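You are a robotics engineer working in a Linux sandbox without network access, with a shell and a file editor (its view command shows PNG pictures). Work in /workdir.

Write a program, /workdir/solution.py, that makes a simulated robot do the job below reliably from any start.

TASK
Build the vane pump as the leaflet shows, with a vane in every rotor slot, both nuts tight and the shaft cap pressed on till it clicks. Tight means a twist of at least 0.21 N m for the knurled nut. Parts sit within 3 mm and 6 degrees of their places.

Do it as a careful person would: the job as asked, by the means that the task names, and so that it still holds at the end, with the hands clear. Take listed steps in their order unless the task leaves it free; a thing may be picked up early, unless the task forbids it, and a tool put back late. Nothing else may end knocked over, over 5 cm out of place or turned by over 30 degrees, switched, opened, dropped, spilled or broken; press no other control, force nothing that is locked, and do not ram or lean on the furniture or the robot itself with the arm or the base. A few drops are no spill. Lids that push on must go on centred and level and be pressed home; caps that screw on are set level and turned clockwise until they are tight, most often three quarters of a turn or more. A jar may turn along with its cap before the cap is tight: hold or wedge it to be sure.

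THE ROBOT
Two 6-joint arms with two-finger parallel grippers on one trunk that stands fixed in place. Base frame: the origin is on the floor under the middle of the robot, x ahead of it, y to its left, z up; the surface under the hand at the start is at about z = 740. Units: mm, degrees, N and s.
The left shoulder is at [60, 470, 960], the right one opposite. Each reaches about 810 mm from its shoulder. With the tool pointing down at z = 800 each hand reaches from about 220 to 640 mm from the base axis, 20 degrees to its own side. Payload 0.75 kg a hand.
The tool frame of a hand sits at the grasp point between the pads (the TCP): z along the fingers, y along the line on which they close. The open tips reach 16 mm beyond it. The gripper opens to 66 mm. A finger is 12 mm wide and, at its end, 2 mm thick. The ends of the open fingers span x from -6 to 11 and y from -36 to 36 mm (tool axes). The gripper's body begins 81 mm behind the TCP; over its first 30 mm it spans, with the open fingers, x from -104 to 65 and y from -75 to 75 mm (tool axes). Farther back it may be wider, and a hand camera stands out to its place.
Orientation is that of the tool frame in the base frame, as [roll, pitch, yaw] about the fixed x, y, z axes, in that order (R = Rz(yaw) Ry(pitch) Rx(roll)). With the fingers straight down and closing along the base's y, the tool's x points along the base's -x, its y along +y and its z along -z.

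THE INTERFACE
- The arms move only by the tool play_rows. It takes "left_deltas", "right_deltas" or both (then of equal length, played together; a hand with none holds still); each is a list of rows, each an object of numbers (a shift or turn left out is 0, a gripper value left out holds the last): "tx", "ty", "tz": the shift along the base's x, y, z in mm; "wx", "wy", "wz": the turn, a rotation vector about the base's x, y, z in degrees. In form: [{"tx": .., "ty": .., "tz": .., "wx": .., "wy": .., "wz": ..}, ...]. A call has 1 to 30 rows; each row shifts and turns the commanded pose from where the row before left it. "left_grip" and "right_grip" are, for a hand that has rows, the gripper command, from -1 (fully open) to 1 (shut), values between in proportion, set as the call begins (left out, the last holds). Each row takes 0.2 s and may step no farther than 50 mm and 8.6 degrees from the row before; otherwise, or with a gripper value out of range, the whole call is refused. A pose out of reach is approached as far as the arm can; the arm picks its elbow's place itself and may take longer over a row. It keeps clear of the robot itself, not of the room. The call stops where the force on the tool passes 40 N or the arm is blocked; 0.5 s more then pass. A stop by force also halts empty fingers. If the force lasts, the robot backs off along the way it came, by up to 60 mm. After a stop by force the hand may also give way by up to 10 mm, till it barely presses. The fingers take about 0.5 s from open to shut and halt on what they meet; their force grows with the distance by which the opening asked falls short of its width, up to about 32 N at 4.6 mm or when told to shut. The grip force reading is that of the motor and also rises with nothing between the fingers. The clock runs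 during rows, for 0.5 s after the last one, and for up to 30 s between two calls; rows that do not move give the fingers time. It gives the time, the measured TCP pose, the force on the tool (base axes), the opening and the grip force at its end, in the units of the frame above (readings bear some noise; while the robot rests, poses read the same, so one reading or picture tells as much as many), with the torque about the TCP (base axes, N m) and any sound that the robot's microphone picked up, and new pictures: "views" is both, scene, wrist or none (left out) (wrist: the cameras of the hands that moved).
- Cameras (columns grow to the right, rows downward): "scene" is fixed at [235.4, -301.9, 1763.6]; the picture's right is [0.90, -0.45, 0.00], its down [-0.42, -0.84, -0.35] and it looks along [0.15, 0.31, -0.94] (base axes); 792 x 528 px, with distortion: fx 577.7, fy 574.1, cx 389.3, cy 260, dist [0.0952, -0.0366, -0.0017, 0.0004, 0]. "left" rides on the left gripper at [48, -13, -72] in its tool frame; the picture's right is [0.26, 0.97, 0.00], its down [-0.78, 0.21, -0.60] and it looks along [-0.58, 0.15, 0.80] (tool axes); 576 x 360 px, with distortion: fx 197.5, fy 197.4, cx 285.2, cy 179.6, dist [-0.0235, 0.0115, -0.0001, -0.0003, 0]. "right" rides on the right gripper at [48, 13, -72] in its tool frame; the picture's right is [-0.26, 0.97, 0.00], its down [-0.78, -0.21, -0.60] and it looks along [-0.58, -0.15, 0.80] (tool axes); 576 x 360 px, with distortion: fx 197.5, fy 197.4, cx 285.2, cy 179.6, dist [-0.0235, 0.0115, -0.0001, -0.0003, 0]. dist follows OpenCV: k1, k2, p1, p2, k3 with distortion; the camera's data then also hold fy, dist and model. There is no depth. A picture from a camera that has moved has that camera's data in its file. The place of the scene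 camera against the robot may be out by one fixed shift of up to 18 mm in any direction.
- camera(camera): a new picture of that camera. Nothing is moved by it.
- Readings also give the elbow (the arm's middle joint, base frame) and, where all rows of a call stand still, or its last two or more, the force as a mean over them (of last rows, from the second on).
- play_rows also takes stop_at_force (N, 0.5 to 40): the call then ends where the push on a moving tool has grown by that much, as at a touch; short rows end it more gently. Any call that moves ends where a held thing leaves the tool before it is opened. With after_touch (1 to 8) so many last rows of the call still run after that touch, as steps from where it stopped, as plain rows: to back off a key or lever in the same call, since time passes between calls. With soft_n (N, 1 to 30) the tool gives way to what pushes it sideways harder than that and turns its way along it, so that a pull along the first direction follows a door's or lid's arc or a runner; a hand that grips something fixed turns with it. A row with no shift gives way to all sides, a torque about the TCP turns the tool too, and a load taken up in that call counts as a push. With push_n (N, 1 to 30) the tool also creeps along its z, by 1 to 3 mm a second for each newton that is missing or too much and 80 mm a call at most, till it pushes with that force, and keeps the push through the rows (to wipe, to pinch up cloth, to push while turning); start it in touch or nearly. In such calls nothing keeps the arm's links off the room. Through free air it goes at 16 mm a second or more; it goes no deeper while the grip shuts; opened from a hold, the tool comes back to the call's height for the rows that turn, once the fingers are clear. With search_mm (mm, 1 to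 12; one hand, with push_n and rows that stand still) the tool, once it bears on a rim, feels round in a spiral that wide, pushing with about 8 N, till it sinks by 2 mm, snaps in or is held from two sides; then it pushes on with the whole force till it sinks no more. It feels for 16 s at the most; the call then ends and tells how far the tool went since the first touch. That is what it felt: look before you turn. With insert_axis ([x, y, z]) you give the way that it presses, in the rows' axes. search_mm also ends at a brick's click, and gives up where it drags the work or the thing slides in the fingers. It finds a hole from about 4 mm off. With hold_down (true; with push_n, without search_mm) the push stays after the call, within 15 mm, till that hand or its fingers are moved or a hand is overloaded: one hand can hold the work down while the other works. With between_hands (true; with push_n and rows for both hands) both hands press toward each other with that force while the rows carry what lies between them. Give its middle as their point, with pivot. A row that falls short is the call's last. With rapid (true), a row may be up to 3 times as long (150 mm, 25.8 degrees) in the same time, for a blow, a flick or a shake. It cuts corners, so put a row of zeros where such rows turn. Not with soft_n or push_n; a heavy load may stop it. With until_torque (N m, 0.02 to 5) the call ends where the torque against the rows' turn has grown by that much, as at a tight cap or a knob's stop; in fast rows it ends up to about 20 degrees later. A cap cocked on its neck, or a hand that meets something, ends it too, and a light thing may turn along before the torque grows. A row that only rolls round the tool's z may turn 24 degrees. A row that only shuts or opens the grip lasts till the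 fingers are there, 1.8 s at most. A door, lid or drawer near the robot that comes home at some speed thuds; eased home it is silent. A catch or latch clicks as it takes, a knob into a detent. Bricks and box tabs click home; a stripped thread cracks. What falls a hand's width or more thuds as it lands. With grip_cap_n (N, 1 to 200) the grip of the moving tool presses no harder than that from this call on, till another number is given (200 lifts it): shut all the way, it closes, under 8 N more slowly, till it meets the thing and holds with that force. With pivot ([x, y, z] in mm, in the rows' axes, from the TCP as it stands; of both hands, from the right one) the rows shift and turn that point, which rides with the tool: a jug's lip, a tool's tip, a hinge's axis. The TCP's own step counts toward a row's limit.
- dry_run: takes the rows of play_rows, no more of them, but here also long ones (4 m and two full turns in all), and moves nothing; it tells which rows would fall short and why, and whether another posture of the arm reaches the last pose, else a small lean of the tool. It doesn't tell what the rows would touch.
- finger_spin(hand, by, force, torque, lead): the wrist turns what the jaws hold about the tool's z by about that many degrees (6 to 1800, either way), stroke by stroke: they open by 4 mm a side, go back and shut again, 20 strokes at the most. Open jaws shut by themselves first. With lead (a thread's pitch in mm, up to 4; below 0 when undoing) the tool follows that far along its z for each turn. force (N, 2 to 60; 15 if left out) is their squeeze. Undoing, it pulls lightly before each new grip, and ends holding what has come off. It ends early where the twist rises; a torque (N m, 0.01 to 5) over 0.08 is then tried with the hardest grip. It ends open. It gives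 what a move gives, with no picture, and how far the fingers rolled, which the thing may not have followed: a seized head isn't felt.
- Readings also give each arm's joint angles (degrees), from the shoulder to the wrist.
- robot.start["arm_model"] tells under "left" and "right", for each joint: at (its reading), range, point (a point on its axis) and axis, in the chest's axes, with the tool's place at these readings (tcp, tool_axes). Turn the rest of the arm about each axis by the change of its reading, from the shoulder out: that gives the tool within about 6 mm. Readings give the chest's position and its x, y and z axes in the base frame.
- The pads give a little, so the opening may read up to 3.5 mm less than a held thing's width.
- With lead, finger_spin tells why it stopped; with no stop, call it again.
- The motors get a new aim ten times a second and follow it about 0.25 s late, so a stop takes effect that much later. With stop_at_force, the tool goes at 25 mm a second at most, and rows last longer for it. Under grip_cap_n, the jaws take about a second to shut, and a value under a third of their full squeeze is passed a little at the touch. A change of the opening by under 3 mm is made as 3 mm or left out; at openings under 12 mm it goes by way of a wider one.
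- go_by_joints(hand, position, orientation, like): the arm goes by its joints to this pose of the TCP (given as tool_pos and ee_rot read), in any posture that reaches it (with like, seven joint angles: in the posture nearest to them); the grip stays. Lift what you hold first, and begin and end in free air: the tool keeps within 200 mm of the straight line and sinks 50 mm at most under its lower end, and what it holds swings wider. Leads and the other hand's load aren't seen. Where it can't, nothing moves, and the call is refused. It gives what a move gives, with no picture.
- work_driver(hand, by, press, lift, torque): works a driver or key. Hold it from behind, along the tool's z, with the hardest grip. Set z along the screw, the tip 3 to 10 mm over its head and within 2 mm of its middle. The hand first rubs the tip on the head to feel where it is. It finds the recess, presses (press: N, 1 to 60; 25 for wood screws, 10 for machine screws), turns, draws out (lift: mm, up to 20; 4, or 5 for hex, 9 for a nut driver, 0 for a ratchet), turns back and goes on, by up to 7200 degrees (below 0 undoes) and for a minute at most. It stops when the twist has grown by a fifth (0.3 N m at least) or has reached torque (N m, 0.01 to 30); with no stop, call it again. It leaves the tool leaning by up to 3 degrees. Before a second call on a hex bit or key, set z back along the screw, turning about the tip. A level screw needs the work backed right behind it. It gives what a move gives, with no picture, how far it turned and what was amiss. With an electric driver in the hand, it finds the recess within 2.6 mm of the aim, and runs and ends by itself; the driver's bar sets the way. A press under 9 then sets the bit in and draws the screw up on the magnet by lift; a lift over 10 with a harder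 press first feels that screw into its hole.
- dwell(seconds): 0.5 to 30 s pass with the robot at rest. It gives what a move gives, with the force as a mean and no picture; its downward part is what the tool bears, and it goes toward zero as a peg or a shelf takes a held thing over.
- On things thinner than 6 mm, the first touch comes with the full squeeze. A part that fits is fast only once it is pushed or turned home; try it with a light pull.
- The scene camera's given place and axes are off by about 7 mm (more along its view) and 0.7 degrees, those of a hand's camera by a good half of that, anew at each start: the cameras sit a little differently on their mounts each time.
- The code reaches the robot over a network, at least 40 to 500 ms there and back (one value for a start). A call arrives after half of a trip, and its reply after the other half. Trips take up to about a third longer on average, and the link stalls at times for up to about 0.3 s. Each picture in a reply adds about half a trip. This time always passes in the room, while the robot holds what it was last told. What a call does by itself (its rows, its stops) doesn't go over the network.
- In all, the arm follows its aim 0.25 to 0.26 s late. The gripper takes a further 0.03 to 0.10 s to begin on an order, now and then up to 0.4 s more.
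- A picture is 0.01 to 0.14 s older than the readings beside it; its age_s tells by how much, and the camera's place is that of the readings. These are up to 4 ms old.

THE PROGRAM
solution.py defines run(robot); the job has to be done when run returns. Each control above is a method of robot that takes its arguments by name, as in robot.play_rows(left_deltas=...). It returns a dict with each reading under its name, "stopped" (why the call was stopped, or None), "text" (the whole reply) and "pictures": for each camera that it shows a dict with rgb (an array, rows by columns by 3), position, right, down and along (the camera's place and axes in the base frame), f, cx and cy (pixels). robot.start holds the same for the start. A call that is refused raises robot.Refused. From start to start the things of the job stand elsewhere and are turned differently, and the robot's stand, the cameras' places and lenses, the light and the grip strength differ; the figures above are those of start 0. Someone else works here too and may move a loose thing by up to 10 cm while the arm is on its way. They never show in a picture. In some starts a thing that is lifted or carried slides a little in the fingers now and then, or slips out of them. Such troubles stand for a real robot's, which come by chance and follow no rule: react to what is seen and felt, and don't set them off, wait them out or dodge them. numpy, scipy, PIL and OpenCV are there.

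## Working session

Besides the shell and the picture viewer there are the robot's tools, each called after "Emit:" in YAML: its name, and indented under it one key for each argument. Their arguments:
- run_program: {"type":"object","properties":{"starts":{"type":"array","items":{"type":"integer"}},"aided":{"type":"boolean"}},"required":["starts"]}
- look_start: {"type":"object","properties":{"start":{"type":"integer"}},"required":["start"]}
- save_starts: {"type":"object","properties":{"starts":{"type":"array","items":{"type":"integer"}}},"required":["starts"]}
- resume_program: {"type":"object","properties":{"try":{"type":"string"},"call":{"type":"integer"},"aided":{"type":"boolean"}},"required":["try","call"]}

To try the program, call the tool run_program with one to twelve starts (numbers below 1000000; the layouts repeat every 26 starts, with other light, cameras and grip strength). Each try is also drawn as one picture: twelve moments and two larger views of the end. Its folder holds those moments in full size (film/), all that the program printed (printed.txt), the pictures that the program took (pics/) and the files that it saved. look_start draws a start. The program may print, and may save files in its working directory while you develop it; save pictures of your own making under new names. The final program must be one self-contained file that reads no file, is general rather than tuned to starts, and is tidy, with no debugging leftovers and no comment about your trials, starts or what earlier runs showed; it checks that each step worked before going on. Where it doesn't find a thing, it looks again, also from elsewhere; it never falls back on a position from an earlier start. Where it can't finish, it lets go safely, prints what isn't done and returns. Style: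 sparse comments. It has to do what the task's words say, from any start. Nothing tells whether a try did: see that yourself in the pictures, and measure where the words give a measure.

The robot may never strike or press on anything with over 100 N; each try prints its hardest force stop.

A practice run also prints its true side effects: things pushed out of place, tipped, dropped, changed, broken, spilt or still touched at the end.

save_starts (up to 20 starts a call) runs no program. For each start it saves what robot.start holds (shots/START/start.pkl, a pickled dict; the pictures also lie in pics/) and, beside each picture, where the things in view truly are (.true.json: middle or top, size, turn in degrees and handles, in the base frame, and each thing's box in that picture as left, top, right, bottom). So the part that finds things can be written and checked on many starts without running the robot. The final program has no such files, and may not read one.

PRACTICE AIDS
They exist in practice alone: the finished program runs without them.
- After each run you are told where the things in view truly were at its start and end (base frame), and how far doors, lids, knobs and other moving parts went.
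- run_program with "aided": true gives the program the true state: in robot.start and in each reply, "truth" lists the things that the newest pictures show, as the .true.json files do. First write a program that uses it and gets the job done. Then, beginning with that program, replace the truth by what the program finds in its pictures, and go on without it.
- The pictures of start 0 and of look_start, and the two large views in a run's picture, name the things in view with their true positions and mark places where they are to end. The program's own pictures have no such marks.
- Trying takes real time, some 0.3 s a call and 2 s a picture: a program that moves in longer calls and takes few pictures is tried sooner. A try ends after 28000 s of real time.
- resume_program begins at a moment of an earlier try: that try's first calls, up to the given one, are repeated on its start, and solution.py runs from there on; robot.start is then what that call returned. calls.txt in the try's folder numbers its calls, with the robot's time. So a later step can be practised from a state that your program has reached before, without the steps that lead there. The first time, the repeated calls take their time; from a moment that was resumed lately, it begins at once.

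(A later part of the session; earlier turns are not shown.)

```bash
cd /workdir; cat src/c_parts.py src/f_world.py
```

```text
# ---------------------------------------------------------------- the things of the job

STUDS = ((35, 13), (-35, -13))
DOWELS = ((-35, 13), (35, -13))
STUD_TOP = 61.0
BODY_TOP = TABLE + 62
OPEN = 66.0
UPRIGHT = np.eye(4)


class Hold:
    """A way to take a thing that lies in a rest: across width, at x along it, with the fingertips down to height.

    A spare hold only serves to move the thing to a handier place."""

    def __init__(self, width, height, azimuths=(0,), curved=False, x=0.0, tilts=(-40, 65), roll=0, price=0.0, spare=False,
                 rest=UPRIGHT):
        self.width, self.height, self.azimuths, self.curved = width, height, np.array(azimuths), curved
        self.x, self.tilts, self.roll, self.price, self.spare, self.rest = x, tilts, roll, price, spare, rest
        self.wide, self.loose = min(width + (12 if x else 18), OPEN), min(width + (7 if curved or width > 20 else 4.5), OPEN)

    def suits(self, pose):
        return abs(tilt_of(pose) - tilt_of(self.rest)) < 45


class Kind:
    """A kind of thing. Its frame stands at the middle of its foot; spots are points of its colour.

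    It looks the same turned by period (0: round). Its rests are the ways it can lie, upright first."""

    def __init__(self, name, shape, colour, spots, period, weight=0.0, *holds):
        self.name, self.shape, self.colour, self.period = name, shape, colour, period
        self.spots, self.weight, self.holds = np.array(spots, float), weight, holds
        self.rests = list({rest.tobytes(): rest for rest in [UPRIGHT] + [hold.rest for hold in holds]}.values())
        self.low, self.high = shape.skin.min(0), shape.skin.max(0)
        self.height = self.high[2]
        self.middle = (self.low + self.high) / 2
        self.radius = norm(self.high - self.middle)
        self.slant = max(3, 100 / self.radius)

    def attitude(self, pose):
        """Which of its own directions is up at a pose, with those that look alike taken as one."""
        x, y, z = pose[2, :3]
        return np.array([abs(x), abs(y), z]) if self.period == 180 else np.array([np.hypot(x, y), 0, z])

    def level(self, pose, height):
        """The nearest pose in which it rests on level ground at a height."""
        rest = min(self.rests, key=lambda r: norm(self.attitude(r) - self.attitude(pose)))
        return flat(*xf(pose, self.middle)[:2], height, heading(pose[:3, :3] @ rest[0, :3])) @ rest

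    def depth(self, hold):
        """How far the fingertips reach down past the top."""
        return xf(hold.rest, self.shape.skin)[:, 2].max() - hold.height


def grid(xs, ys, zs):
    return list(itertools.product(xs, ys, zs))


def plate(height, bevel, bore=None, ports=False):
    s = Shape().block(48, 29, 15.5, 0, height, bevel=bevel)
    for z in (0, height):
        for stud, dowel in zip(STUDS, DOWELS):
            s.arc(stud, 4.4, z).arc(dowel, 3.2, z)
        if bore:
            s.arc((0, 0), bore[0], z, r2=bore[1])
        for x, y, _ in grid((-15, 15), (-8.8, 8.8), [0] * ports):
            s.arc((x, y), 2.2, z)
    return s


def body():
    s = Shape().block(48, 29, 15.5, -10.5, 0, edges='ts', bevel=0.2).block(47, 28, 15, -47, -10.5, edges='')
    s.block(87.3, 57.2, 4.5, -62, -47, edges='t').block(71, 25, 10, -47, -38, edges='').arc((0, 0), 7.1, 0)
    for stud, dowel, side in zip(STUDS, DOWELS, (1, -1)):
        s.rod(3.8, 0, STUD_TOP - 1.5, stud, 's').rod(2.75, STUD_TOP - 1.5, STUD_TOP, stud, 't').arc(dowel, 3.05, 0)
        s.block(11, 5, 0, -35, -13, (19 * side, -34), edges='')
        s.path([(19.1 * side + 9.5 * np.cos(a), -39.7, 9.5 * np.sin(a) - 24.1) for a in np.arange(0, 361, 15) * DEG])
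        s.path([(x * side, -29.1, z) for x, z in ((10.8, -2.8), (27.1, -2.8), (27.1, -10.4), (10.8, -10.4), (10.8, -2.8))])
    return s


def rotor():
    s = Shape().rod(21.5, 0, 22, edges='s', bevel=0.3)
    for k in range(6):
        M = flat(yaw=60 * k)
        s.arc((0, 0), 21.2, 21.7, 60 * k + 8, 60 * k + 52).arc((0, 0), 21.2, 0.3, 60 * k + 7, 60 * k + 53)
        s.path(xf(M, [(21, 2.5, 21.7), (9.5, 2.5, 21.7), (9.5, -2.5, 21.7), (21, -2.5, 21.7)]))
        s.path(xf(M, [(6.4, 3.6, 21.7), (6.4, -3.6, 21.7)]))
        for side in (2.3, -2.3):
            s.path(xf(M, [(21.4, side, 1), (21.4, side, 21)]))
    return s


def shaft():
    s = Shape().rod(5.1, 0, 13, edges='bs').rod(7, 13, 30, bevel=0.3).rod(6.7, 30, 52, edges='s')
    return s.rod(5.8, 52, 94, edges='ts', bevel=0.5)


def board():
    s = Shape().block(124, 98, 0, 0, 10)
    for x in (-89, -41, 41, 89):
        s.block(4, 90, 0, 10, 18, (x, 0), edges='t')
    return s


def tray():
    s = Shape().block(110, 64.3, 5.5, 0, 26, (0, -0.7), bevel=0.3)
    return s.arc((-90, 39), 4, 26).arc((-50, 39), 4, 26).arc((0, 39), 8, 26)


def leaflet():
    corners = [(x, y, z) for x, z in ((0, 0), (149, 257)) for y in (-210, 210)]
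    s = Shape().path([corners[k] for k in (0, 1, 3, 2, 0)]).hull(corners + [(200, -210, 0), (200, 210, 0)])
    s.skin = np.vstack([s.skin, s.P[::4]])
    return s


def stand():
    """The robot's own stand, which the hands have to keep clear of."""
    s = Shape().block(190, 650, 0, TABLE, 850, (-8, 0), edges='')
    s.skin = np.array(grid([182], range(-650, 651, 15), [850]), float)
    return s.rod(70, TABLE, 1010, (60, 470), '').rod(70, TABLE, 1010, (60, -470), '')


def round_holds(width, height):
    return [Hold(width, height, curved=True, roll=roll, price=abs(roll) / 12, spare=bool(roll)) for roll in (0, 8, -8, 15, -15)]


def side_hold(width, height, x, length, radius, yaw=0, **more):
    """A hold on a thing that lies with its top toward x and its axis at the height radius."""
    return Hold(width, height, (0, 180), x=x, rest=frame((-length / 2, 0, radius), ry(90) @ rz(yaw)), **more)


def tumbled_holds(width, x, length):
    return (side_hold(width, width / 2 - 6.5, x, length, width / 2, curved=True, spare=True),
            Hold(width, 2, curved=True, spare=True, rest=frame(UP * length, rx(180))))


def plate_holds(low, height, boss=0.0):
    """Across the width of a plate that lies upright, stands on an end or lies upside down."""
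    return (Hold(58, low), side_hold(58, 41.4, low + 6.6 - height / 2, height, 48, spare=True),
            Hold(58, low + boss, spare=True, rest=frame(UP * height, ry(180))))


def plate_spots(z):
    return grid((-40, -24, 0, 24, 40), (-22, 22), [z]) + grid((-42, -28, 28, 42), [0], [z])


BASE = Kind('pump body', body(), 'dark', grid((-75, -40, 0, 40, 75), (-51, 49), [-47]) + grid((-80, 80), (-30, 0, 30), [-47]), 180)
TRAY = Kind('tray', tray(), 'blue', grid(range(-100, 101, 40), (-56, -20, 10, 56), [26]), 360)
BOARD = Kind('board', board(), 'wood', grid((-114, -65, -15, 15, 65, 114), (-92, -50, 0, 50, 92), [10]), 180)
LEAFLET = Kind('leaflet', leaflet(), 'paper', [(0.58 * z, y, z) for z in (8, 60, 120, 180) for y in range(-195, 196, 65)], 360)
PIN = Kind('dowel pin', Shape().rod(3, 0, 56, bevel=0.35), 'metal', grid([0], [0], range(4, 56, 6)), 0, 0.1,
           Hold(6, 45, curved=True), side_hold(6, 0.4, 15, 56, 3, curved=True))
SHAFT = Kind('shaft', shaft(), 'metal', grid([0], [0], range(5, 94, 7)), 60, 0.8, Hold(11.6, 70, range(0, 60, 10), True),
             side_hold(11.6, 1, 15, 94, 7, curved=True))
ROTOR = Kind('rotor', rotor(), 'metal', [rz(30 + 60 * k) @ (15, 0, 22) for k in range(6)], 60, 2.2,
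             Hold(43, 10, (-10, 0, 10), True), tumbled_holds(43, 2, 22)[0])
VANE = Kind('vane', Shape().block(5.8, 2.1, 0, 0, 22, bevel=0.25), 'brown', grid((-3, 3), [0], (4, 11, 18)), 180, 0.0,
            Hold(4.2, 14), Hold(4.2, 16, (0, 180), x=4, price=0.4), Hold(11.6, 15, (90,), price=0.3),
            side_hold(11.6, 0.4, 4, 22, 2.1, 90, spare=True), side_hold(4.2, 2, 4, 22, 5.8, spare=True))
BRONZE = Kind('bronze plate', plate(8, 0.3, (7.5, 7.5), True), 'bronze', plate_spots(8), 180, 3.4, *plate_holds(1, 8))
RING = Kind('cam ring', plate(22, 0.3, (25.7, 22.6)), 'iron', grid((-42, -30, 30, 42), (-21, 0, 21), [22]), 180, 5.2,
            *plate_holds(8, 22), Hold(24, 12, (90, -90), x=36, tilts=(-25, 35), price=1.5, spare=True))
STEEL = Kind('steel plate', plate(8, 0.3, (6.5, 6.5), True), 'grey', plate_spots(8), 180, 3.1, *plate_holds(1, 8))
COVER = Kind('cover', plate(13, 0.6).rod(14.3, 13, 18.5, bevel=0.3).arc((0, 0), 5.9, 18.5), 'pale', plate_spots(13), 180, 2.0,
             *plate_holds(2.5, 18.5, 5.5), Hold(28.6, 13, range(0, 180, 20), True, tilts=(-30, 40), price=1.0, spare=True))
NUT = Kind('nut', Shape().rod(14, 10, 22, bevel=0.6).rod(8.7, 0, 10, edges='bs').arc((0, 0), 4.1, 22), 'brass',
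           grid((-8, 8), (-8, 8), [17]) + [(0, 0, 12)], 0, 0.5, *round_holds(28, 11.5), *tumbled_holds(28, 5, 22))
CAP = Kind('cap', Shape().rod(9, 0, 16, bevel=0.6).arc((0, 0), 5.9, 0), 'red', grid((-4, 4), (-4, 4), [10]), 0, 0.0,
           *round_holds(18, 5), *tumbled_holds(18, 1, 16))
RING.rests.append(frame((0, 11, 29), rx(90)))
PLATES, SLENDER = (BRONZE, RING, STEEL, COVER), (PIN, SHAFT)
SMALL = (PIN, SHAFT, ROTOR, VANE, NUT, CAP)

TRAY_PLACES = ([(PIN, flat(x, 39, 10)) for x in (-90, -50)] + [(SHAFT, flat(0, 39, 4)), (ROTOR, flat(70, 33, 26))]
               + [(VANE, flat(x, -43, 19, 90)) for x in range(-90, 91, 36)])
BOARD_PLACES = [(BRONZE, flat(65, -52, 18)), (STEEL, flat(65, 52, 18))]

# Colours as middle and spread of log(red / green), log(blue / green) and log(green).
TABLE_TINT, TABLE_SHADE = (-0.29, -0.23), 4.9
COLOURS = {
    'blue': ((-0.42, 0.58, 4.4), (0.3, 0.25, 1.0)),
    'wood': ((0.3, -0.52, 4.8), (0.14, 0.25, 0.7)),
    'bronze': ((0.4, -0.8, 4.7), (0.17, 0.33, 0.8)),
    'brown': ((0.5, -0.4, 4.0), (0.24, 0.4, 0.9)),
    'brass': ((0.12, -0.9, 4.9), (0.14, 0.32, 0.8)),
    'red': ((1.1, -0.1, 4.1), (0.42, 0.25, 0.9)),
    'dark': ((0.0, 0.02, 3.5), (0.16, 0.16, 0.6)),
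    'iron': ((-0.02, 0.02, 3.9), (0.16, 0.16, 0.7)),
    'grey': ((0.0, 0.02, 4.7), (0.12, 0.15, 0.55)),
    'pale': ((0.0, -0.03, 5.2), (0.1, 0.14, 0.45)),
    'paper': ((0.02, -0.08, 5.3), (0.1, 0.13, 0.4)),
    'metal': ((-0.05, -0.03, 4.8), (0.16, 0.16, 0.8)),
}

# ---------------------------------------------------------------- the hand, in its tool frame

PINCH = np.array([3.1, 0.0, 12.0])
CAMERA = {'right': frame((48.3, 12.8, -72.3), Rotation.from_matrix(
    [[-0.2561, -0.7757, -0.5768], [0.9667, -0.2056, -0.1527], [0, -0.5967, 0.8025]]).as_matrix())}
CAMERA['left'] = np.diag([1, -1, 1, 1]) @ CAMERA['right'] @ np.diag([-1, 1, 1, 1])


@functools.lru_cache(None)
def hand_shape(opening):
    s = Shape()
    for side in (1, -1):
        def finger(points):
            return (np.array(points, float) + (0, opening / 2, 0)) * (1, side, 1)
        s.path(finger([(8.6, 3.3, 14.0), (17.7, 23.4, -32.0)])).path(finger([(-2.6, 0.2, 13.9), (-25.7, 6.7, -50.2)]))
        s.path(finger([(7.2, -0.05, 16.3), (-0.8, -0.05, 16.3)]))
        waist = grid((19.4, -22.3), (5.7, 27.2), [-40.5])
        tip = grid((8.1, -1.8), (0, 2.1), [16.3])
        s.hull(finger(np.vstack(np.linspace(tip, waist, 17))))
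        s.hull(finger(waist + [(x, y, z) for x, z in ((29, -44), (36, -56), (35, -72), (20, -84), (-32, -65), (-28, -84))
                               for y in (6, 32)]))
    s.hull(grid((-34, 27), (-77, 77), (-79, -130))).hull(grid((30, 68), (-25, 25), (-70, -102)))
    return s.hull(grid((-109, -30), (-30, 30), (-80, -160))).hull(grid((-40, 40), (-40, 40), (-130, -230)))


# ---------------------------------------------------------------- what is known, and how well

STATES = 204
FLOOR = np.diag([0.1, 0.1, 0.1, 0.15, 0.15, 0.15]) ** 2
JOINT_ERROR = np.array([0.8, 1.0, 1.0, 2.0, 2.0, 2.5])
JOINT_PLAY = np.array([0.25, 0.35, 0.35, 0.7, 0.7, 0.7])


class Node:
    """A pose under a parent; its error has six entries in the world's covariance."""

    def __init__(self, world, parent=None, M=np.eye(4), sigma=np.zeros(6)):
        self.world, self.index = world, world.claim(self)
        self.put(parent, M, sigma)

    def put(self, parent, M, sigma):
        self.parent, self.M = parent, M
        self.world.P[self.index] = self.world.P[:, self.index] = 0
        self.doubt(sigma)

    def doubt(self, sigma):
        sigma = np.asarray(sigma, float)
        self.world.P[self.index, self.index] += sigma if sigma.ndim == 2 else np.diag(sigma ** 2)

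    def pose(self):
        return self.parent.pose() @ self.M if self.parent else self.M

    def slope(self):
        J = self.parent.slope() if self.parent else np.zeros((6, STATES))
        J[:, self.index] += adjoint(self.pose())
        return J

    def correct(self, dx):
        self.M = self.M @ nudge(dx[self.index])


class Hand:
    """A tool frame: the joints as read, plus a lasting error and a play that changes as they move."""

    def __init__(self, world, name):
        self.world, self.name, self.parent = world, name, None
        self.index, self.play_index = world.claim(self), world.claim()
        self.q, self.offset, self.play = None, np.zeros(6), np.zeros(6)
        self.opening = OPEN
        world.P[self.index, self.index] = np.diag(JOINT_ERROR ** 2)
        world.P[self.play_index, self.play_index] = np.diag(JOINT_PLAY ** 2)
        self.camera = Node(world, self, CAMERA[name], (2.5, 3.2, 5.5, 0.35, 0.35, 0.35))

    def read(self, q, opening):
        if self.q is not None:
            step = np.abs(q - self.q)
            self.forget(np.where(step > 0.05, step, 0).clip(0, 1.5) / 40 + norm(step) / 70)
        self.q, self.opening = q, opening

    def forget(self, amount):
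        keep, P, i = np.exp(-amount * np.ones(6)), self.world.P, self.play_index
        self.play *= keep
        P[i] *= keep[:, None]
        P[:, i] *= keep
        P[i, i] += np.diag(JOINT_PLAY ** 2 * (1 - keep ** 2))

    def loosen(self):
        self.world.P[self.play_index, self.play_index] += np.diag(1.5 * JOINT_PLAY) ** 2

    def unlearn(self):
        self.world.P[self.index, self.index] += np.diag(JOINT_ERROR) ** 2

    def error(self):
        return self.offset + self.play

    def joints(self):
        return self.q + self.error()

    def pose(self):
        return forward(self.name, self.joints())

    def slope(self):
        J = np.zeros((6, STATES))
        J[:, self.index] = J[:, self.play_index] = jacobian(self.name, self.joints(), np.zeros(3))
        return J

    def correct(self, dx):
        self.offset += dx[self.index]
        self.play += dx[self.play_index]

    def shape(self):
        return hand_shape(round(self.opening))


class Thing(Node):
    def __init__(self, world, kind):
        super().__init__(world)
        self.kind, self.known, self.seen, self.fell = kind, False, False, False
        self.score = self.size = 0.0
        world.things.append(self)

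    def put(self, parent, M, sigma):
        super().put(parent, M, sigma)
        self.known = self.seen = True

    def root(self):
        return self.parent.root() if isinstance(self.parent, Thing) else self

    def middle(self):
        return xf(self.pose(), self.kind.middle)

    def oriented(self):
        """Whether a turn about the vertical shows on it."""
        return bool(self.kind.period) or abs(self.pose()[2, 2]) < 0.7

    def unsettle(self, across, height, tilt, yaw):
        self.doubt(lying_doubt(self.pose(), across, height, tilt, yaw * self.oriented()))

    def solids(self, M=np.eye(4)):
        M = M @ self.pose()
        return [s.at(M) for s in self.kind.shape.solids]


class World:
    """Poses of hands, cameras and things, kept in one Kalman filter that is fed with edges."""

    def __init__(self):
        self.P, self.nodes, self.used, self.things = np.zeros((STATES, STATES)), [], 0, []
        self.hands = {name: Hand(self, name) for name in SIDES}
        self.scene = Node(self)

    def claim(self, node=None):
        self.nodes += [node] if node else []
        self.used += 6
        return slice(self.used - 6, self.used)

    def known(self):
        return [t for t in self.things if t.known]

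    def correct(self, dx):
        for node in self.nodes:
            node.correct(dx)

    def relative(self, camera, node):
        """The node's pose in the camera's frame, and its slope by the state in the node's own axes."""
        pose = node.pose()
        return inv(camera.pose()) @ pose, adjoint(inv(pose)) @ (node.slope() - camera.slope())

    def screens(self, camera):
        """Solids in the camera's frame, by their owner."""
        back = inv(camera.pose())
        out = {t: t.solids(back) for t in self.known()}
        for hand in self.hands.values():
            solids, M = hand.shape().solids, back @ hand.pose()
            out[hand] = [s.at(M, 0.9) for s in solids[:4]] if camera.parent is hand else [s.at(M, 1.5) for s in solids]
        return out

    def solids_but(self, camera, *kinds):
        return [s for owner, solids in self.screens(camera).items() if getattr(owner, 'kind', None) not in kinds for s in solids]

    def sights(self, view, camera, things):
        screens, back = self.screens(camera), inv(camera.pose())
        out = {}
        for t in things:
            M = back @ t.pose()
            if view.shows(xf(M, t.kind.shape.skin[::3])).any():
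                sight = Sight.of(view, t.kind.shape, M, [s for o, solids in screens.items() if o is not t for s in solids])
                if len(sight.P) >= 4:
                    out[t] = sight
        return out

    def absorb(self, camera, lead, M, sights):
        """Takes in the edges of the sights, starting with lead at pose M in the camera."""
        now, A = self.relative(camera, lead)
        total = self.P @ A.T @ np.linalg.solve(A @ self.P @ A.T + FLOOR * 0.1, local_delta(now, M))
        self.correct(total)
        sights = sights()
        if not sights:
            self.correct(-total)
            return sights
        for spread in (1.6, 1.3, 1.0, 1.0):
            rows, pulls = [], []
            for node, sight in sights.items():
                M, A = self.relative(camera, node)
                H, g = sight.terms(M, spread)
                soften = np.linalg.inv(np.eye(6) + H @ FLOOR)
                rows.append((A, soften @ H @ A))
                pulls.append(soften @ g)
            A, HA = (np.vstack(part) for part in zip(*rows))
            gain = np.linalg.solve(np.eye(len(A)) + A @ self.P @ HA.T, A @ self.P).T
            dx = gain @ (np.concatenate(pulls) + HA @ total) - total
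            self.correct(dx)
            total += dx
        self.P -= gain @ HA @ self.P
        self.P = (self.P + self.P.T) / 2
        return sights

    def match(self, view, camera, group):
        """Where a view has a group of things that lie firmly together: (the first one's pose, score), or None."""
        sights, lead = self.sights(view, camera, group), group[0]
        if sum(s.size for s in sights.values()) < 7:
            return None
        M, A = self.relative(camera, lead)
        inner = {t: inv(lead.pose()) @ t.pose() for t in sights}
        whole = Sight(view, np.vstack([xf(inner[t], s.P) for t, s in sights.items()]),
                      np.vstack([s.D @ inner[t][:3, :3].T for t, s in sights.items()]),
                      np.concatenate([s.weight for s in sights.values()]))
        return whole.search(M, A @ self.P @ A.T + FLOOR)

    def accept(self, view, camera, group, M):
        for t, sight in self.absorb(camera, group[0], M, lambda: self.sights(view, camera, group)).items():
            score = sight.score(self.relative(camera, t)[0])
            t.score = (t.score * t.size + score * sight.size) / (t.size + sight.size)
            t.size += sight.size

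    def observe(self, view, camera, group, least, *wideners):
        """Fits a group to a view. If it fits poorly, each widener makes room for a fit that has to be clearly better."""
        found = self.match(view, camera, group)
        for widen in wideners:
            if found and found[1] < least + 0.15:
                before = self.P.copy()
                widen()
                wider = self.match(view, camera, group)
                if wider and wider[1] > max(found[1], least + 0.03) + 0.12:
                    found = wider
                else:
                    self.P[:] = before
        if found and found[1] > least:
            self.accept(view, camera, group, found[0])
        return bool(found) and found[1] > least

    def group(self, lead):
        return [lead] + [t for t in self.known() if t is not lead and t.root() is lead]

    def calibrate(self, view, hand):
        """Finds where a hand's camera sits from the outline of its fingers."""
        shape, view.faint = hand_shape(round(hand.opening, 1)), 5.0
        M, A = self.relative(hand.camera, hand)
        keep = view.shows(xf(M, shape.P))
        sight = Sight(view, shape.P[keep], shape.D[keep], np.ones(keep.sum()))
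        cov = A @ self.P @ A.T
        wide = min(max(2 * sight.blur(M, cov), 2), 14)
        poses = [sight.settle(M, M, cov, np.geomspace(spread, 1.2, 14)) for spread in (wide, wide / 2)]
        M = max(poses + [sight.search(M, cov)[0]], key=sight.score)
        if sight.score(M) < 0.68:
            return False
        self.absorb(hand.camera, hand, M, lambda: {hand: sight})
        return True

    def candidates(self, view, camera, kind, rest, area, count):
        """Poses, turned about the vertical from rest, where the picture has the kind's colour: (value, pose)."""
        spots, skin = xf(rest, kind.spots), xf(rest, kind.shape.skin)
        level = spots[:, 2].min() if kind is LEAFLET else spots[:, 2].mean()
        spots = spots[np.abs(spots[:, 2] - level) < 30, :2]
        step = float(np.clip(kind.radius / 14, 1.5, 5))
        pad = norm(skin[:, :2], axis=1).max() + 14
        x, y = np.meshgrid(np.arange(area[0] - pad, area[1] + pad, step), np.arange(area[2] - pad, area[3] + pad, step))
        points, eye = np.stack([x, y, 0 * x + level], -1), camera.pose()[:3, 3]
        C = xf(inv(camera.pose()), points)
        like = np.where(view.shows(C), view.sample(view.likeness(kind.colour), C), 0.25).astype(np.float32)
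        lit = like > 0.3
        behind = C[lit] * (eye[2] - TABLE) / (eye[2] - level)
        like[lit] *= 1 - 0.6 * hidden(self.solids_but(camera, BOARD, TRAY), np.zeros(3), behind)
        like = cv2.GaussianBlur(like, (0, 0), 1.0)
        ground = view.ground_edges(xf(inv(camera.pose()), points)) if kind is BRONZE else None
        rim = np.array([(skin[np.argmax(skin @ d)] + 11 * d)[:2] for d in FACES[:16]])
        if kind is LEAFLET:
            rim = np.r_[spots - (22, 0), [(4, -222), (4, 222)] * 2]
        period = kind.period if tilt_of(rest) < 10 or tilt_of(rest) > 170 else 360
        yaws = np.arange(-30, 31, 5) if kind is LEAFLET else np.arange(0, period, 10 if kind.radius > 80 else 15) - 180
        best, best_yaw, n = np.full(like.shape, -1, np.float32), np.zeros(like.shape), int(pad / step) + 4
        for yaw in yaws if len(yaws) else [0]:
            kernel = np.zeros((2 * n + 1,) * 2, np.float32)
            for P, weight in ((spots, 1), (rim, -0.7)):
                u, v = (P @ rz(yaw)[:2, :2].T / step + n + 0.5).astype(int).T
                np.add.at(kernel, (v, u), weight / len(P))
            value = cv2.filter2D(like, -1, kernel)
            if kind is BRONZE:
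                value = 0.4 * value + outline_match(ground, xf(flat(yaw=yaw), kind.shape.P), kind.shape.D @ rz(yaw).T, step, n)
            best_yaw[value > best] = yaw
            best = np.maximum(best, value)
        inside = (x > area[0]) & (x < area[1]) & (y > area[2]) & (y < area[3])
        v, u = np.nonzero((best >= cv2.dilate(best, np.ones((9, 9)))) & inside & (best > 0.16))
        return [(best[v[i], u[i]], flat(x[v[i], u[i]], y[v[i], u[i]], 0, best_yaw[v[i], u[i]]) @ rest)
                for i in np.argsort(-best[v, u])[:count]]

    def find(self, view, camera, kind, rests, area, lean, likely, count=6):
        """Looks for a thing within area: a list of (score, pose, the level pose that it was sought from), the best first.

        rests are the ways it may lie, lean is the spread of its height and tilt, likely tells where it can be."""
        back, eye = inv(camera.pose()), camera.pose()[:3, 3]
        screens, found = self.solids_but(camera, BOARD), []
        for rest in rests:
            places = [(value, pose) for value, pose in self.candidates(view, camera, kind, rest, area, count) if likely(pose)]
            if kind in PLATES:
                places += [(value, pose @ flat(yaw=yaw)) for value, pose in places[:2] for yaw in (45, 90, 135)]
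            for value, pose in places:
                ray = (pose[:3, 3] - eye) / (pose[2, 3] - eye[2])
                J = adjoint(frame(-pose[:3, 3])) @ camera.slope()
                unsure = np.diag(J @ self.P @ J.T)
                cov = np.diag([3.5, 3.5, 0, lean[1], lean[1], 6 if kind.period or abs(rest[2, 2]) < 0.7 else 0]) ** 2
                cov[:3, :3] += np.outer(ray, ray) * (lean[0] ** 2 + unsure[2])
                cov[3:5, 3:5] += np.diag(unsure[3:5])
                back_turn = adjoint(frame(R=pose[:3, :3].T))
                cov, M = back_turn @ cov @ back_turn.T, back @ pose
                sight = Sight.of(view, kind.shape, M, screens, 160)
                if len(sight.P) < 6:
                    continue
                prior, M = M, sight.search(M, cov)[0]
                sight = Sight.of(view, kind.shape, M, screens)
                if len(sight.P) < 6:
                    continue
                M = sight.settle(M, prior, cov, (1.5, 1.2, 1.0))
                share = min(sight.size / max(Sight.of(view, kind.shape, M, (), 100).size, 1) * 1.4, 1)
                score = sight.score(M) * np.sqrt(colour_score(view, kind, M, screens) * share * min(value + 0.45, 1))
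                found.append((score, camera.pose() @ M, pose))
        return sorted(found, key=lambda f: -f[0])

    def enter(self, view, camera, thing, found, lean):
        """Enters a thing where find saw it."""
        _, pose, level = found
        spin = heading((pose[:3, :3] @ level[:3, :3].T)[:, 0])
        level = frame((*pose[:2, 3], level[2, 3]), rz(spin) @ level[:3, :3])
        thing.put(None, level, np.zeros(6))
        thing.unsettle(30, *lean, 15)
        self.accept(view, camera, [thing], inv(camera.pose()) @ pose)


def colour_score(view, kind, M, screens):
    C = xf(M, kind.spots)
    C = C[view.shows(C) & ~hidden(screens, np.zeros(3), C)]
    return view.sample(view.likeness(kind.colour), C).mean() if len(C) >= 0.25 * len(kind.spots) else 0.0


def fit_shots(kind, pose, shots):
    """Fits a thing, from about pose, to shots (view, the room's pose in its camera, screens): evidence, score, pose."""
    about = adjoint(frame(kind.middle))
    cov, slack = (about @ np.diag([mm] * 3 + [deg] * 3) ** 2 @ about.T for mm, deg in ((9, 14), (1.3, 1)))
    marks = []
    for view, back, screens in shots * 2:
        sight = Sight.of(view, kind.shape, back @ pose, screens)
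        if len(sight.P) < 6:
            return 0.0, 0.0, pose
        M, score = sight.search(back @ pose, cov)
        pose, cov = inv(back) @ M, np.linalg.inv(np.linalg.inv(cov) + 0.5 * sight.terms(M, 1.0)[0]) + slack
        marks.append((score * min(colour_score(view, kind, M, screens) + 0.4, 1), sight.size))
    scores, sizes = np.array(marks[len(shots):]).T
    return (scores - 0.4) @ sizes, scores.min(), pose


def outline_match(field, P, D, step, n):
    """How well the top edges of the samples P, D lie on a field of edge directions, for each shift."""
    top = P[:, 2] > P[:, 2].max() - 1
    kernel = np.zeros((2 * n + 1, 2 * n + 1, 2), np.float32)
    (u, v), (dx, dy) = (P[top, :2] / step + n + 0.5).astype(int).T, D[top, :2].T
    np.add.at(kernel, (v, u), np.c_[dy * dy - dx * dx, -2 * dx * dy] / top.sum())
    return 2 * sum(cv2.filter2D(field[..., k], -1, kernel[..., k]) for k in (0, 1))


def lying_doubt(pose, across, height, tilt, yaw):
    """Covariance in a pose's own axes from spreads in the room's axes."""
    A = adjoint(frame(R=pose[:3, :3].T))
    return A @ np.diag([across, across, height, tilt, tilt, yaw]) ** 2 @ A.T
```

```bash
cd /workdir; cat src/i_cell.py
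```

```text
# ---------------------------------------------------------------- the robot in its room

TABLE_AREA, LEAFLET_AREA = (225, 790, -600, 640), (560, 900, -350, 350)
LEANS = {**dict.fromkeys(PLATES, (9, 9)), **dict.fromkeys((NUT, CAP, ROTOR), (2, 3))}
FIRM, TUMBLED = (0.3, 0.15), (4, 10)
LEVELS = (0, 10, 15, 18, 26)
FINGER_TONES = (62, 110)
IN_PLACE = (0.2, 0.2, 0.05, 0.3, 0.3, 0.5)


def area_round(point, reach):
    return max(point[0] - reach, TABLE_AREA[0]), point[0] + reach, point[1] - reach, point[1] + reach


class Cell:
    def __init__(self, robot):
        self.robot, self.world = robot, World()
        self.arms = {name: Arm(self, name) for name in SIDES}
        self.clicked = False
        self.take(robot.start)
        self.base, self.tray, self.board, self.leaflet, self.ring, self.cover, self.cap, *self.nuts = (
            Thing(self.world, kind) for kind in (BASE, TRAY, BOARD, LEAFLET, RING, COVER, CAP, NUT, NUT))
        *self.pins, self.shaft, self.rotor = (Thing(self.world, kind) for kind, _ in TRAY_PLACES[:4])
        self.vanes = [Thing(self.world, VANE) for _ in range(6)]
        self.bronze, self.steel = (Thing(self.world, kind) for kind, _ in BOARD_PLACES)
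        self.views, self.gains = {}, {name: exposure(picture) for name, picture in robot.start['pictures'].items()}

    def take(self, reply):
        for arm in self.arms.values():
            arm.take(reply)
        heard = ' '.join(line for line in reply.get('text', '').split('\n') if line.startswith('heard'))
        self.clicked |= 'snap' in heard or 'click' in heard
        return reply

    def other(self, arm):
        return self.arms['left' if arm.name == 'right' else 'right']

    def room(self, *without):
        held = [arm.load for arm in self.arms.values()]
        return STAND + Body([(t.kind.shape, t.pose()) for t in self.world.known() if t not in without and t not in held])

    def snap(self, *arms):
        reply = self.take(self.robot.play_rows(views='wrist', **{arm.name + '_deltas': [{}] for arm in arms}))
        return {arm: reply['pictures'].get(arm.name) or self.robot.camera(camera=arm.name)['pictures'][arm.name]
                for arm in arms}

    def look(self, arms, *focus, jolt=1.0):
        """Takes pictures with the hands' cameras and fits the things in focus, the loads and what lies near."""
        for t in self.world.things:
            t.score = t.size = 0.0
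        loads = [arm.load for arm in self.arms.values() if arm.load]
        for load in loads:
            load.doubt(pinch_doubt(load.M, 0.2 * jolt, 0.6 * jolt))
        for arm, picture in self.snap(*arms).items():
            self.views[arm] = View(picture, self.gains[arm.name])
        for arm in arms:
            self.fit_view(arm, [t.root() for t in focus], loads)

    def fit_view(self, arm, focus, loads):
        view, camera = self.views[arm], arm.hand.camera
        rays = {t: camera.pose()[:3, 3] - t.middle() for t in self.world.known()
                if t.root() is t and t is not self.leaflet and t not in focus + loads}
        near = [t for t, ray in rays.items() if norm(ray) < min(180 + t.kind.radius, 2.2 * ray[2])]
        for lead in sorted(dict.fromkeys(focus + loads), key=lambda t: t.parent is not arm.hand):
            if lead in loads:
                wideners = [lambda: lead.doubt(pinch_doubt(lead.M, 3, 7, lead.parent.opening))]
            else:
                wideners = [arm.hand.loosen] + [arm.hand.unlearn] * (lead is self.base)
            least = 0.4 if lead not in loads else 0.36 if lead.size < 10 else 0.45
            self.world.observe(view, camera, self.world.group(lead), least, *wideners)
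        for lead in near:
            self.world.observe(view, camera, self.world.group(lead), 0.62)

    def go(self, arm, goal):
        """Takes a hand to goal by a clear way, if there is one."""
        other = arm_body(self.other(arm))
        free = hand_body(max(arm.hand.opening, arm.asked), arm.load).clearance(goal[None], other)[0] > 2
        if free and arm.burden(arm.hand.joints()) > HEAVY + 10 and (corners := tuck(arm, self.room() + other)):
            arm.follow(joint_path(corners))
        corners = find_way(arm, goal, self.room() + other) if free else None
        if corners is None:
            return False
        if arm.follow(joint_path(corners))['stopped']:
            raise Trouble(f'the {arm.name} hand was stopped on its way')
        if norm(delta(arm.pose(), goal)[:3]) > 4:
            arm.settle(arm.aim)
        return norm(delta(arm.pose(), goal)[:3]) < 30

    def go_home(self, arm):
        return self.go(arm, home_pose(arm.name))

    def get_to(self, arm, goal):
        """Takes a hand to goal, sending the other one home if it is in the way."""
        if self.go(arm, goal):
            return True
        other = self.other(arm)
        return (self.go_home(other) or self.go_home(arm) and self.go_home(other)) and self.go(arm, goal)

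    def travel(self, arm, goal):
        if not self.get_to(arm, goal):
            raise Trouble(f'the {arm.name} hand finds no clear way')

    def make_room(self, arm, poses):
        other = self.other(arm)
        if hand_body(OPEN, arm.load).clearance(np.array(poses), arm_body(other)).min() < 2:
            self.go_home(other)

    def calibrate(self, arm):
        """Fits a hand's camera to its fingers at two openings, against another background if need be."""
        done = 0
        for pose in (home_pose(arm.name), moved(home_pose(arm.name), (60, 0, -40, 0, 15, 0))):
            arm.jump(pose)
            for opening in (OPEN, 22, 44, 56, 32):
                if done < 2:
                    arm.grip(opening, 4)
                    done += self.world.calibrate(View(self.snap(arm)[arm], self.gains[arm.name], FINGER_TONES), arm.hand)
            arm.grip(OPEN)
            if done:
                return
        raise Trouble(f'the {arm.name} camera does not show its fingers')

    def ground(self, points):
        """The height of what lies uppermost at points of the table."""
        heights = TABLE + np.arange(125)
        columns = (points * (1, 1, 0))[:, None] + np.outer(heights, UP)
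        inside = np.any([s.distance(columns) < 0.1 for s in self.room().solids if s.radius > 32], 0)
        return np.where(inside, heights, TABLE).max(-1)

    def sightings(self, view, camera, thing, area, lean, anyhow=False):
        """Where a view may show a thing that stands on the table, or that lies anyhow on anything."""
        kind, thing.known = thing.kind, False
        twins = [t.middle() for t in self.world.known() if t.kind is kind]

        def likely(pose):
            middle = xf(pose, kind.middle)
            if any(norm((middle - twin)[:2]) < kind.high[0] + 6 for twin in twins):
                return False
            x, y, _ = xf(inv(self.leaflet.pose()), middle)
            if kind.holds and self.leaflet.known and abs(y) < 212 and x > (-25 if kind.colour == 'metal' else 0):
                return False
            under = self.ground(xf(pose, kind.spots)) - xf(pose, kind.shape.skin)[:, 2].min() if len(levels) > 1 else [0]
            return min(under) < 4 and max(under) > -4

        levels = [BODY_TOP if kind is BASE else TABLE + 7 if kind in PLATES else TABLE]
        if anyhow and (kind in SMALL or kind in PLATES and thing.fell):
            levels = [*(TABLE + np.array(LEVELS)), *self.ground(self.base.pose()[None, :3, 3])]
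        rests = [flat(z=z) @ rest for z in levels for rest in (kind.rests if thing.fell else kind.rests[:1])]
        return self.world.find(view, camera, kind, rests, area, lean, likely)

    def seek(self, view, camera, thing, area=TABLE_AREA, least=0.5, anyhow=False):
        """Looks for a thing in a view, and enters it."""
        kind, lean = thing.kind, LEANS.get(thing.kind, FIRM)
        found = self.sightings(view, camera, thing, area, lean, anyhow)
        if not found or found[0][0] < least:
            return False
        score, pose, level = found[0]
        if kind in (BASE, BOARD, TRAY) and yaw_of(pose) > 0:
            pose, level = pose @ flat(yaw=180), level @ flat(yaw=180)
        self.world.enter(view, camera, thing, (score, pose, level), lean)
        contents = {TRAY: zip(self.pins + [self.shaft, self.rotor] + self.vanes, TRAY_PLACES),
                    BOARD: zip((self.bronze, self.steel), BOARD_PLACES)}
        for part, (_, M) in contents.get(kind, ()):
            if not part.seen:
                part.put(thing, M, IN_PLACE)
        return True

    def inspect(self, arm, target, distance, apart=None):
        """Brings a hand's camera to look down on target, from another side than apart; False if it has no such view."""
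        views, room = viewpoints(arm.name, target, (distance, distance + 40), (50, 65, 80), (14,)), self.room()
        q, eyes = inverse(arm.name, views), views[:, :3, 3] + views[:, :3, :3] @ CAMERA[arm.name][:3, 3]
        cost = strain(q) + np.nan_to_num(np.abs(q - arm.hand.joints())).max(1) / 100 + 0.6 * views[:, 2, 2]
        if apart is not None:
            cost += 8 * np.maximum((eyes - target) @ (apart - target) / norm(eyes - target, axis=1) / norm(apart - target) - 0.6, 0)
        order = np.argsort(cost)[:min((cost < np.inf).sum(), 50)]
        if len(order):
            screens, marks = [s for s in room.solids if s.distance(target) > 0], target + np.array(grid((-7, 0, 7), (-7, 0, 7), [1]))
            cost[order] += 2 * crowding(hand_body(OPEN, arm.load).clearance(views[order], room), 20, FAR)
            cost[order] += [3 * hidden(screens, eyes[i], marks).mean() for i in order]
        return any(cost[i] < np.inf and self.get_to(arm, views[i]) for i in sorted(order, key=lambda i: cost[i])[:3])

    def nearest(self, point):
        return self.arms['left' if point[1] > 0 else 'right']

    def look_at(self, point, distance, *focus, apart=None):
        """Looks down on a point with the nearer hand that can, and returns that hand."""
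        distance += 0 if self.base.known and self.tray.known else 70
        for arm in self.nearest(point), self.other(self.nearest(point)):
            if not arm.load and self.inspect(arm, point, distance, apart):
                self.look([arm], *focus)
                return arm
        return None

    def looks_round(self, point, distance, *focus):
        """Looks at a point from one side and then from another; yields the hand that has looked."""
        eye = None
        for _ in range(2):
            if arm := self.look_at(point, distance, *focus, apart=eye):
                eye = arm.hand.camera.pose()[:3, 3]
                yield arm

    def seek_near(self, arm, thing, point, reach, least):
        return self.seek(self.views[arm], arm.hand.camera, thing, area_round(point, reach), least, True)

    def identify(self, arm, thing):
        """Whether a loose plate is the one it is taken for; if the latest picture has another, that is entered instead."""
        alike = [t for t in (self.ring, self.steel, self.cover) if t.root() is not self.base]
        if thing not in alike or thing.parent:
            return True
        camera, pose = arm.hand.camera, thing.pose()
        shots = [(self.views[arm], inv(camera.pose()), self.world.solids_but(camera, BOARD, RING, STEEL, COVER))]
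        fits = {t: fit_shots(t.kind, pose @ flat(z=thing.kind.spots[0, 2] - t.kind.spots[0, 2]), shots) for t in alike}
        other = max(alike, key=lambda t: fits[t][1])
        log('   identify', *['%s %.2f' % (nm(t), fits[t][1]) for t in alike])
        if fits[other][1] < max(fits[thing][1] + 0.1, 0.65):
            return True
        if not other.known or norm(other.middle() - thing.middle()) > 25:
            other.put(None, fits[other][2], np.zeros(6))
            other.unsettle(3, 5, 5, 3)
        thing.known = thing.seen = False
        return False

    def borne_out(self, thing):
        """Looks at a thing from near, and forgets it if it is neither there nor close by."""
        point = thing.middle()
        thing.unsettle(3, 0, 0, 0)
        arm = self.look_at(point, 150, thing)
        thing.known = bool(arm) and (thing.score > 0.48 or self.seek_near(arm, thing, point, 70, 0.58))
        return thing.known and self.identify(arm, thing)

    def overviews(self):
        """Pictures from the scene camera, with the arms parked so that each shows what the ones before hid."""
        eye, points = self.world.scene.pose()[:3, 3], np.array(grid(range(260, 700, 30), range(-500, 530, 30), [TABLE]))
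        for _ in range(3):
            if len(points):
                for name, arm in self.arms.items():
                    self.go(arm, min(parks(name), key=lambda pose: shadow(name, pose, eye, points).sum()))
                points = points[np.any([shadow(name, arm.pose(), eye, points) for name, arm in self.arms.items()], 0)]
                yield View(self.robot.camera(camera='scene')['pictures']['scene'], self.gains['scene'])

    def pinpoint(self, thing, point):
        """Looks at a point from two sides, and enters a fallen thing in the pose that both pictures bear out best."""
        kind, shots, guesses, room = thing.kind, [], [], self.room()
        for way, arm in zip((1, -1), self.looks_round(point, 140)):
            view, camera = self.views[arm], arm.hand.camera
            shots.append((view, inv(camera.pose()), self.world.solids_but(camera, BOARD)))
            guesses += [(f[1], way) for f in self.sightings(view, camera, thing, area_round(point, 45), TUMBLED, True)[:7]]
        body = Body([(kind.shape, np.eye(4))])
        fits = [fit_shots(kind, pose, shots[::way]) for pose, way in guesses]
        if fits and kind in PLATES:
            fits.append(fit_shots(kind, max(fits, key=lambda f: f[0])[2] @ frame(UP * kind.spots[0, 2], ry(180)), shots))
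        log('   fits', *['%.0f/%.2f/t%.0f/%.0f' % (f[0], f[1], tilt_of(f[2]), body.clearance(f[2][None], room)[0]) for f in sorted(fits, key=lambda f: -f[0])[:5]])
        sunk = -12 if kind in PLATES and norm((point - self.base.middle())[:2]) < 70 else -5
        fits = [f for f in fits if f[1] > 0.5 and sunk < body.clearance(f[2][None], room)[0] < 7]
        if not fits:
            return False
        self.enter_fallen(thing, max(fits, key=lambda f: f[0])[2])
        self.world.observe(view, camera, [thing], 0.45)
        return True

    def enter_fallen(self, thing, pose):
        """Enters a thing at a pose, level on its ground if it is nearly so; of like ends the handier is its top."""
        kind, point = thing.kind, xf(pose, thing.kind.middle)
        if kind in (PIN, VANE, ROTOR) and pose[:3, 2] @ (shoulder(self.nearest(point).name) - point + 1000 * UP) < 0:
            pose = pose @ frame(kind.height * UP, ry(180))
        if kind.period != 180 and abs(pose[2, 2]) < 0.7:
            pose = pose @ flat(yaw=heading(-pose[2, :2]))
        level = kind.level(pose, self.ground(xf(pose, kind.spots)).max())
        rests = norm(kind.attitude(level) - kind.attitude(pose)) < 0.15 and norm(xf(level, kind.middle) - point) < 4.5
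        thing.put(None, level if rests else pose, np.zeros(6))
        thing.unsettle(*((3, 0.5, 0.7, 3) if rests else (3, 2, 3, 3)))

    def follow_up(self, view, camera, thing, area, least, tried):
        """Looks for a thing in a view and then from near; tried lists the places that proved wrong."""
        if not thing.fell or not thing.kind.holds:
            return self.seek(view, camera, thing, area, least, True) and self.borne_out(thing)
        most = len(tried) + 3
        for score, pose, _ in self.sightings(view, camera, thing, area, TUMBLED, True):
            point = xf(pose, thing.kind.middle)
            if score > least - 0.13 and len(tried) < most and all(norm(point - p) > 22 for p in tried):
                tried.append(point)
                log('   try', S(point, 0), '%.2f' % score)
                if self.pinpoint(thing, point):
                    return True
        return False

    def seek_about(self, thing, point, distance, tried, apart=None):
        arm = self.look_at(point, distance, apart=apart)
        return bool(arm) and self.follow_up(self.views[arm], arm.hand.camera, thing, area_round(point, 160), 0.45, tried)

    def locate(self, thing):
        """Finds a thing anew: round about where it was, then from the scene camera, then all over the table."""
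        holder, last, tried = thing.parent, [thing.middle()] if thing.seen else [], []
        if thing.known and holder in (self.tray, self.board):
            self.look_at(last[0], 220, holder)
            if holder.score < 0.4:
                self.locate(holder)
                self.look_at(thing.middle(), 180, thing)
            if thing.score > 0.48:
                return
        thing.known = False
        for point in last:
            point, camera = point * (1, 1, 0) + UP * (TABLE + 20), self.nearest(point).hand.camera
            if self.seek_about(thing, point, 200, tried) or self.seek_about(thing, point, 250, tried, camera.pose()[:3, 3]):
                return
        if any(self.follow_up(view, self.world.scene, thing, TABLE_AREA, 0.4, tried) for view in self.overviews()):
            return
        thing.fell = True
        places = np.array(grid((350, 560), range(-450, 500, 225), [TABLE + 10]))
        for point in sorted(places, key=lambda p: norm(p - last[0]) if last else 0):
            if self.seek_about(thing, point, 210, tried):
                return
        raise Lost(f'the {thing.kind.name} is nowhere to be seen')

    def survey(self):
        self.world.scene.put(None, View(self.robot.start['pictures']['scene']).pose, (16, 16, 20, 0.7, 0.7, 0.7))
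        for arm in self.arms.values():
            self.calibrate(arm)
        things = (self.leaflet, self.tray, self.base, self.board, self.cover, self.ring, self.cap, *self.nuts)
        for view in self.overviews():
            for thing in things:
                if not thing.known:
                    area = LEAFLET_AREA if thing is self.leaflet else TABLE_AREA
                    self.seek(view, self.world.scene, thing, area, 0.55 if thing.kind in LEANS else 0.4)
            if all(thing.known for thing in things):
                break
        for thing in (self.board, self.base, self.tray):
            if thing.known:
                self.look_at(thing.middle(), 230, thing)
            if not thing.known or thing.score < 0.4:
                self.locate(thing)
        arm = self.other(self.nearest(self.base.middle()))
        if self.inspect(arm, self.base.middle(), 200):
            self.look([arm], self.base)
```

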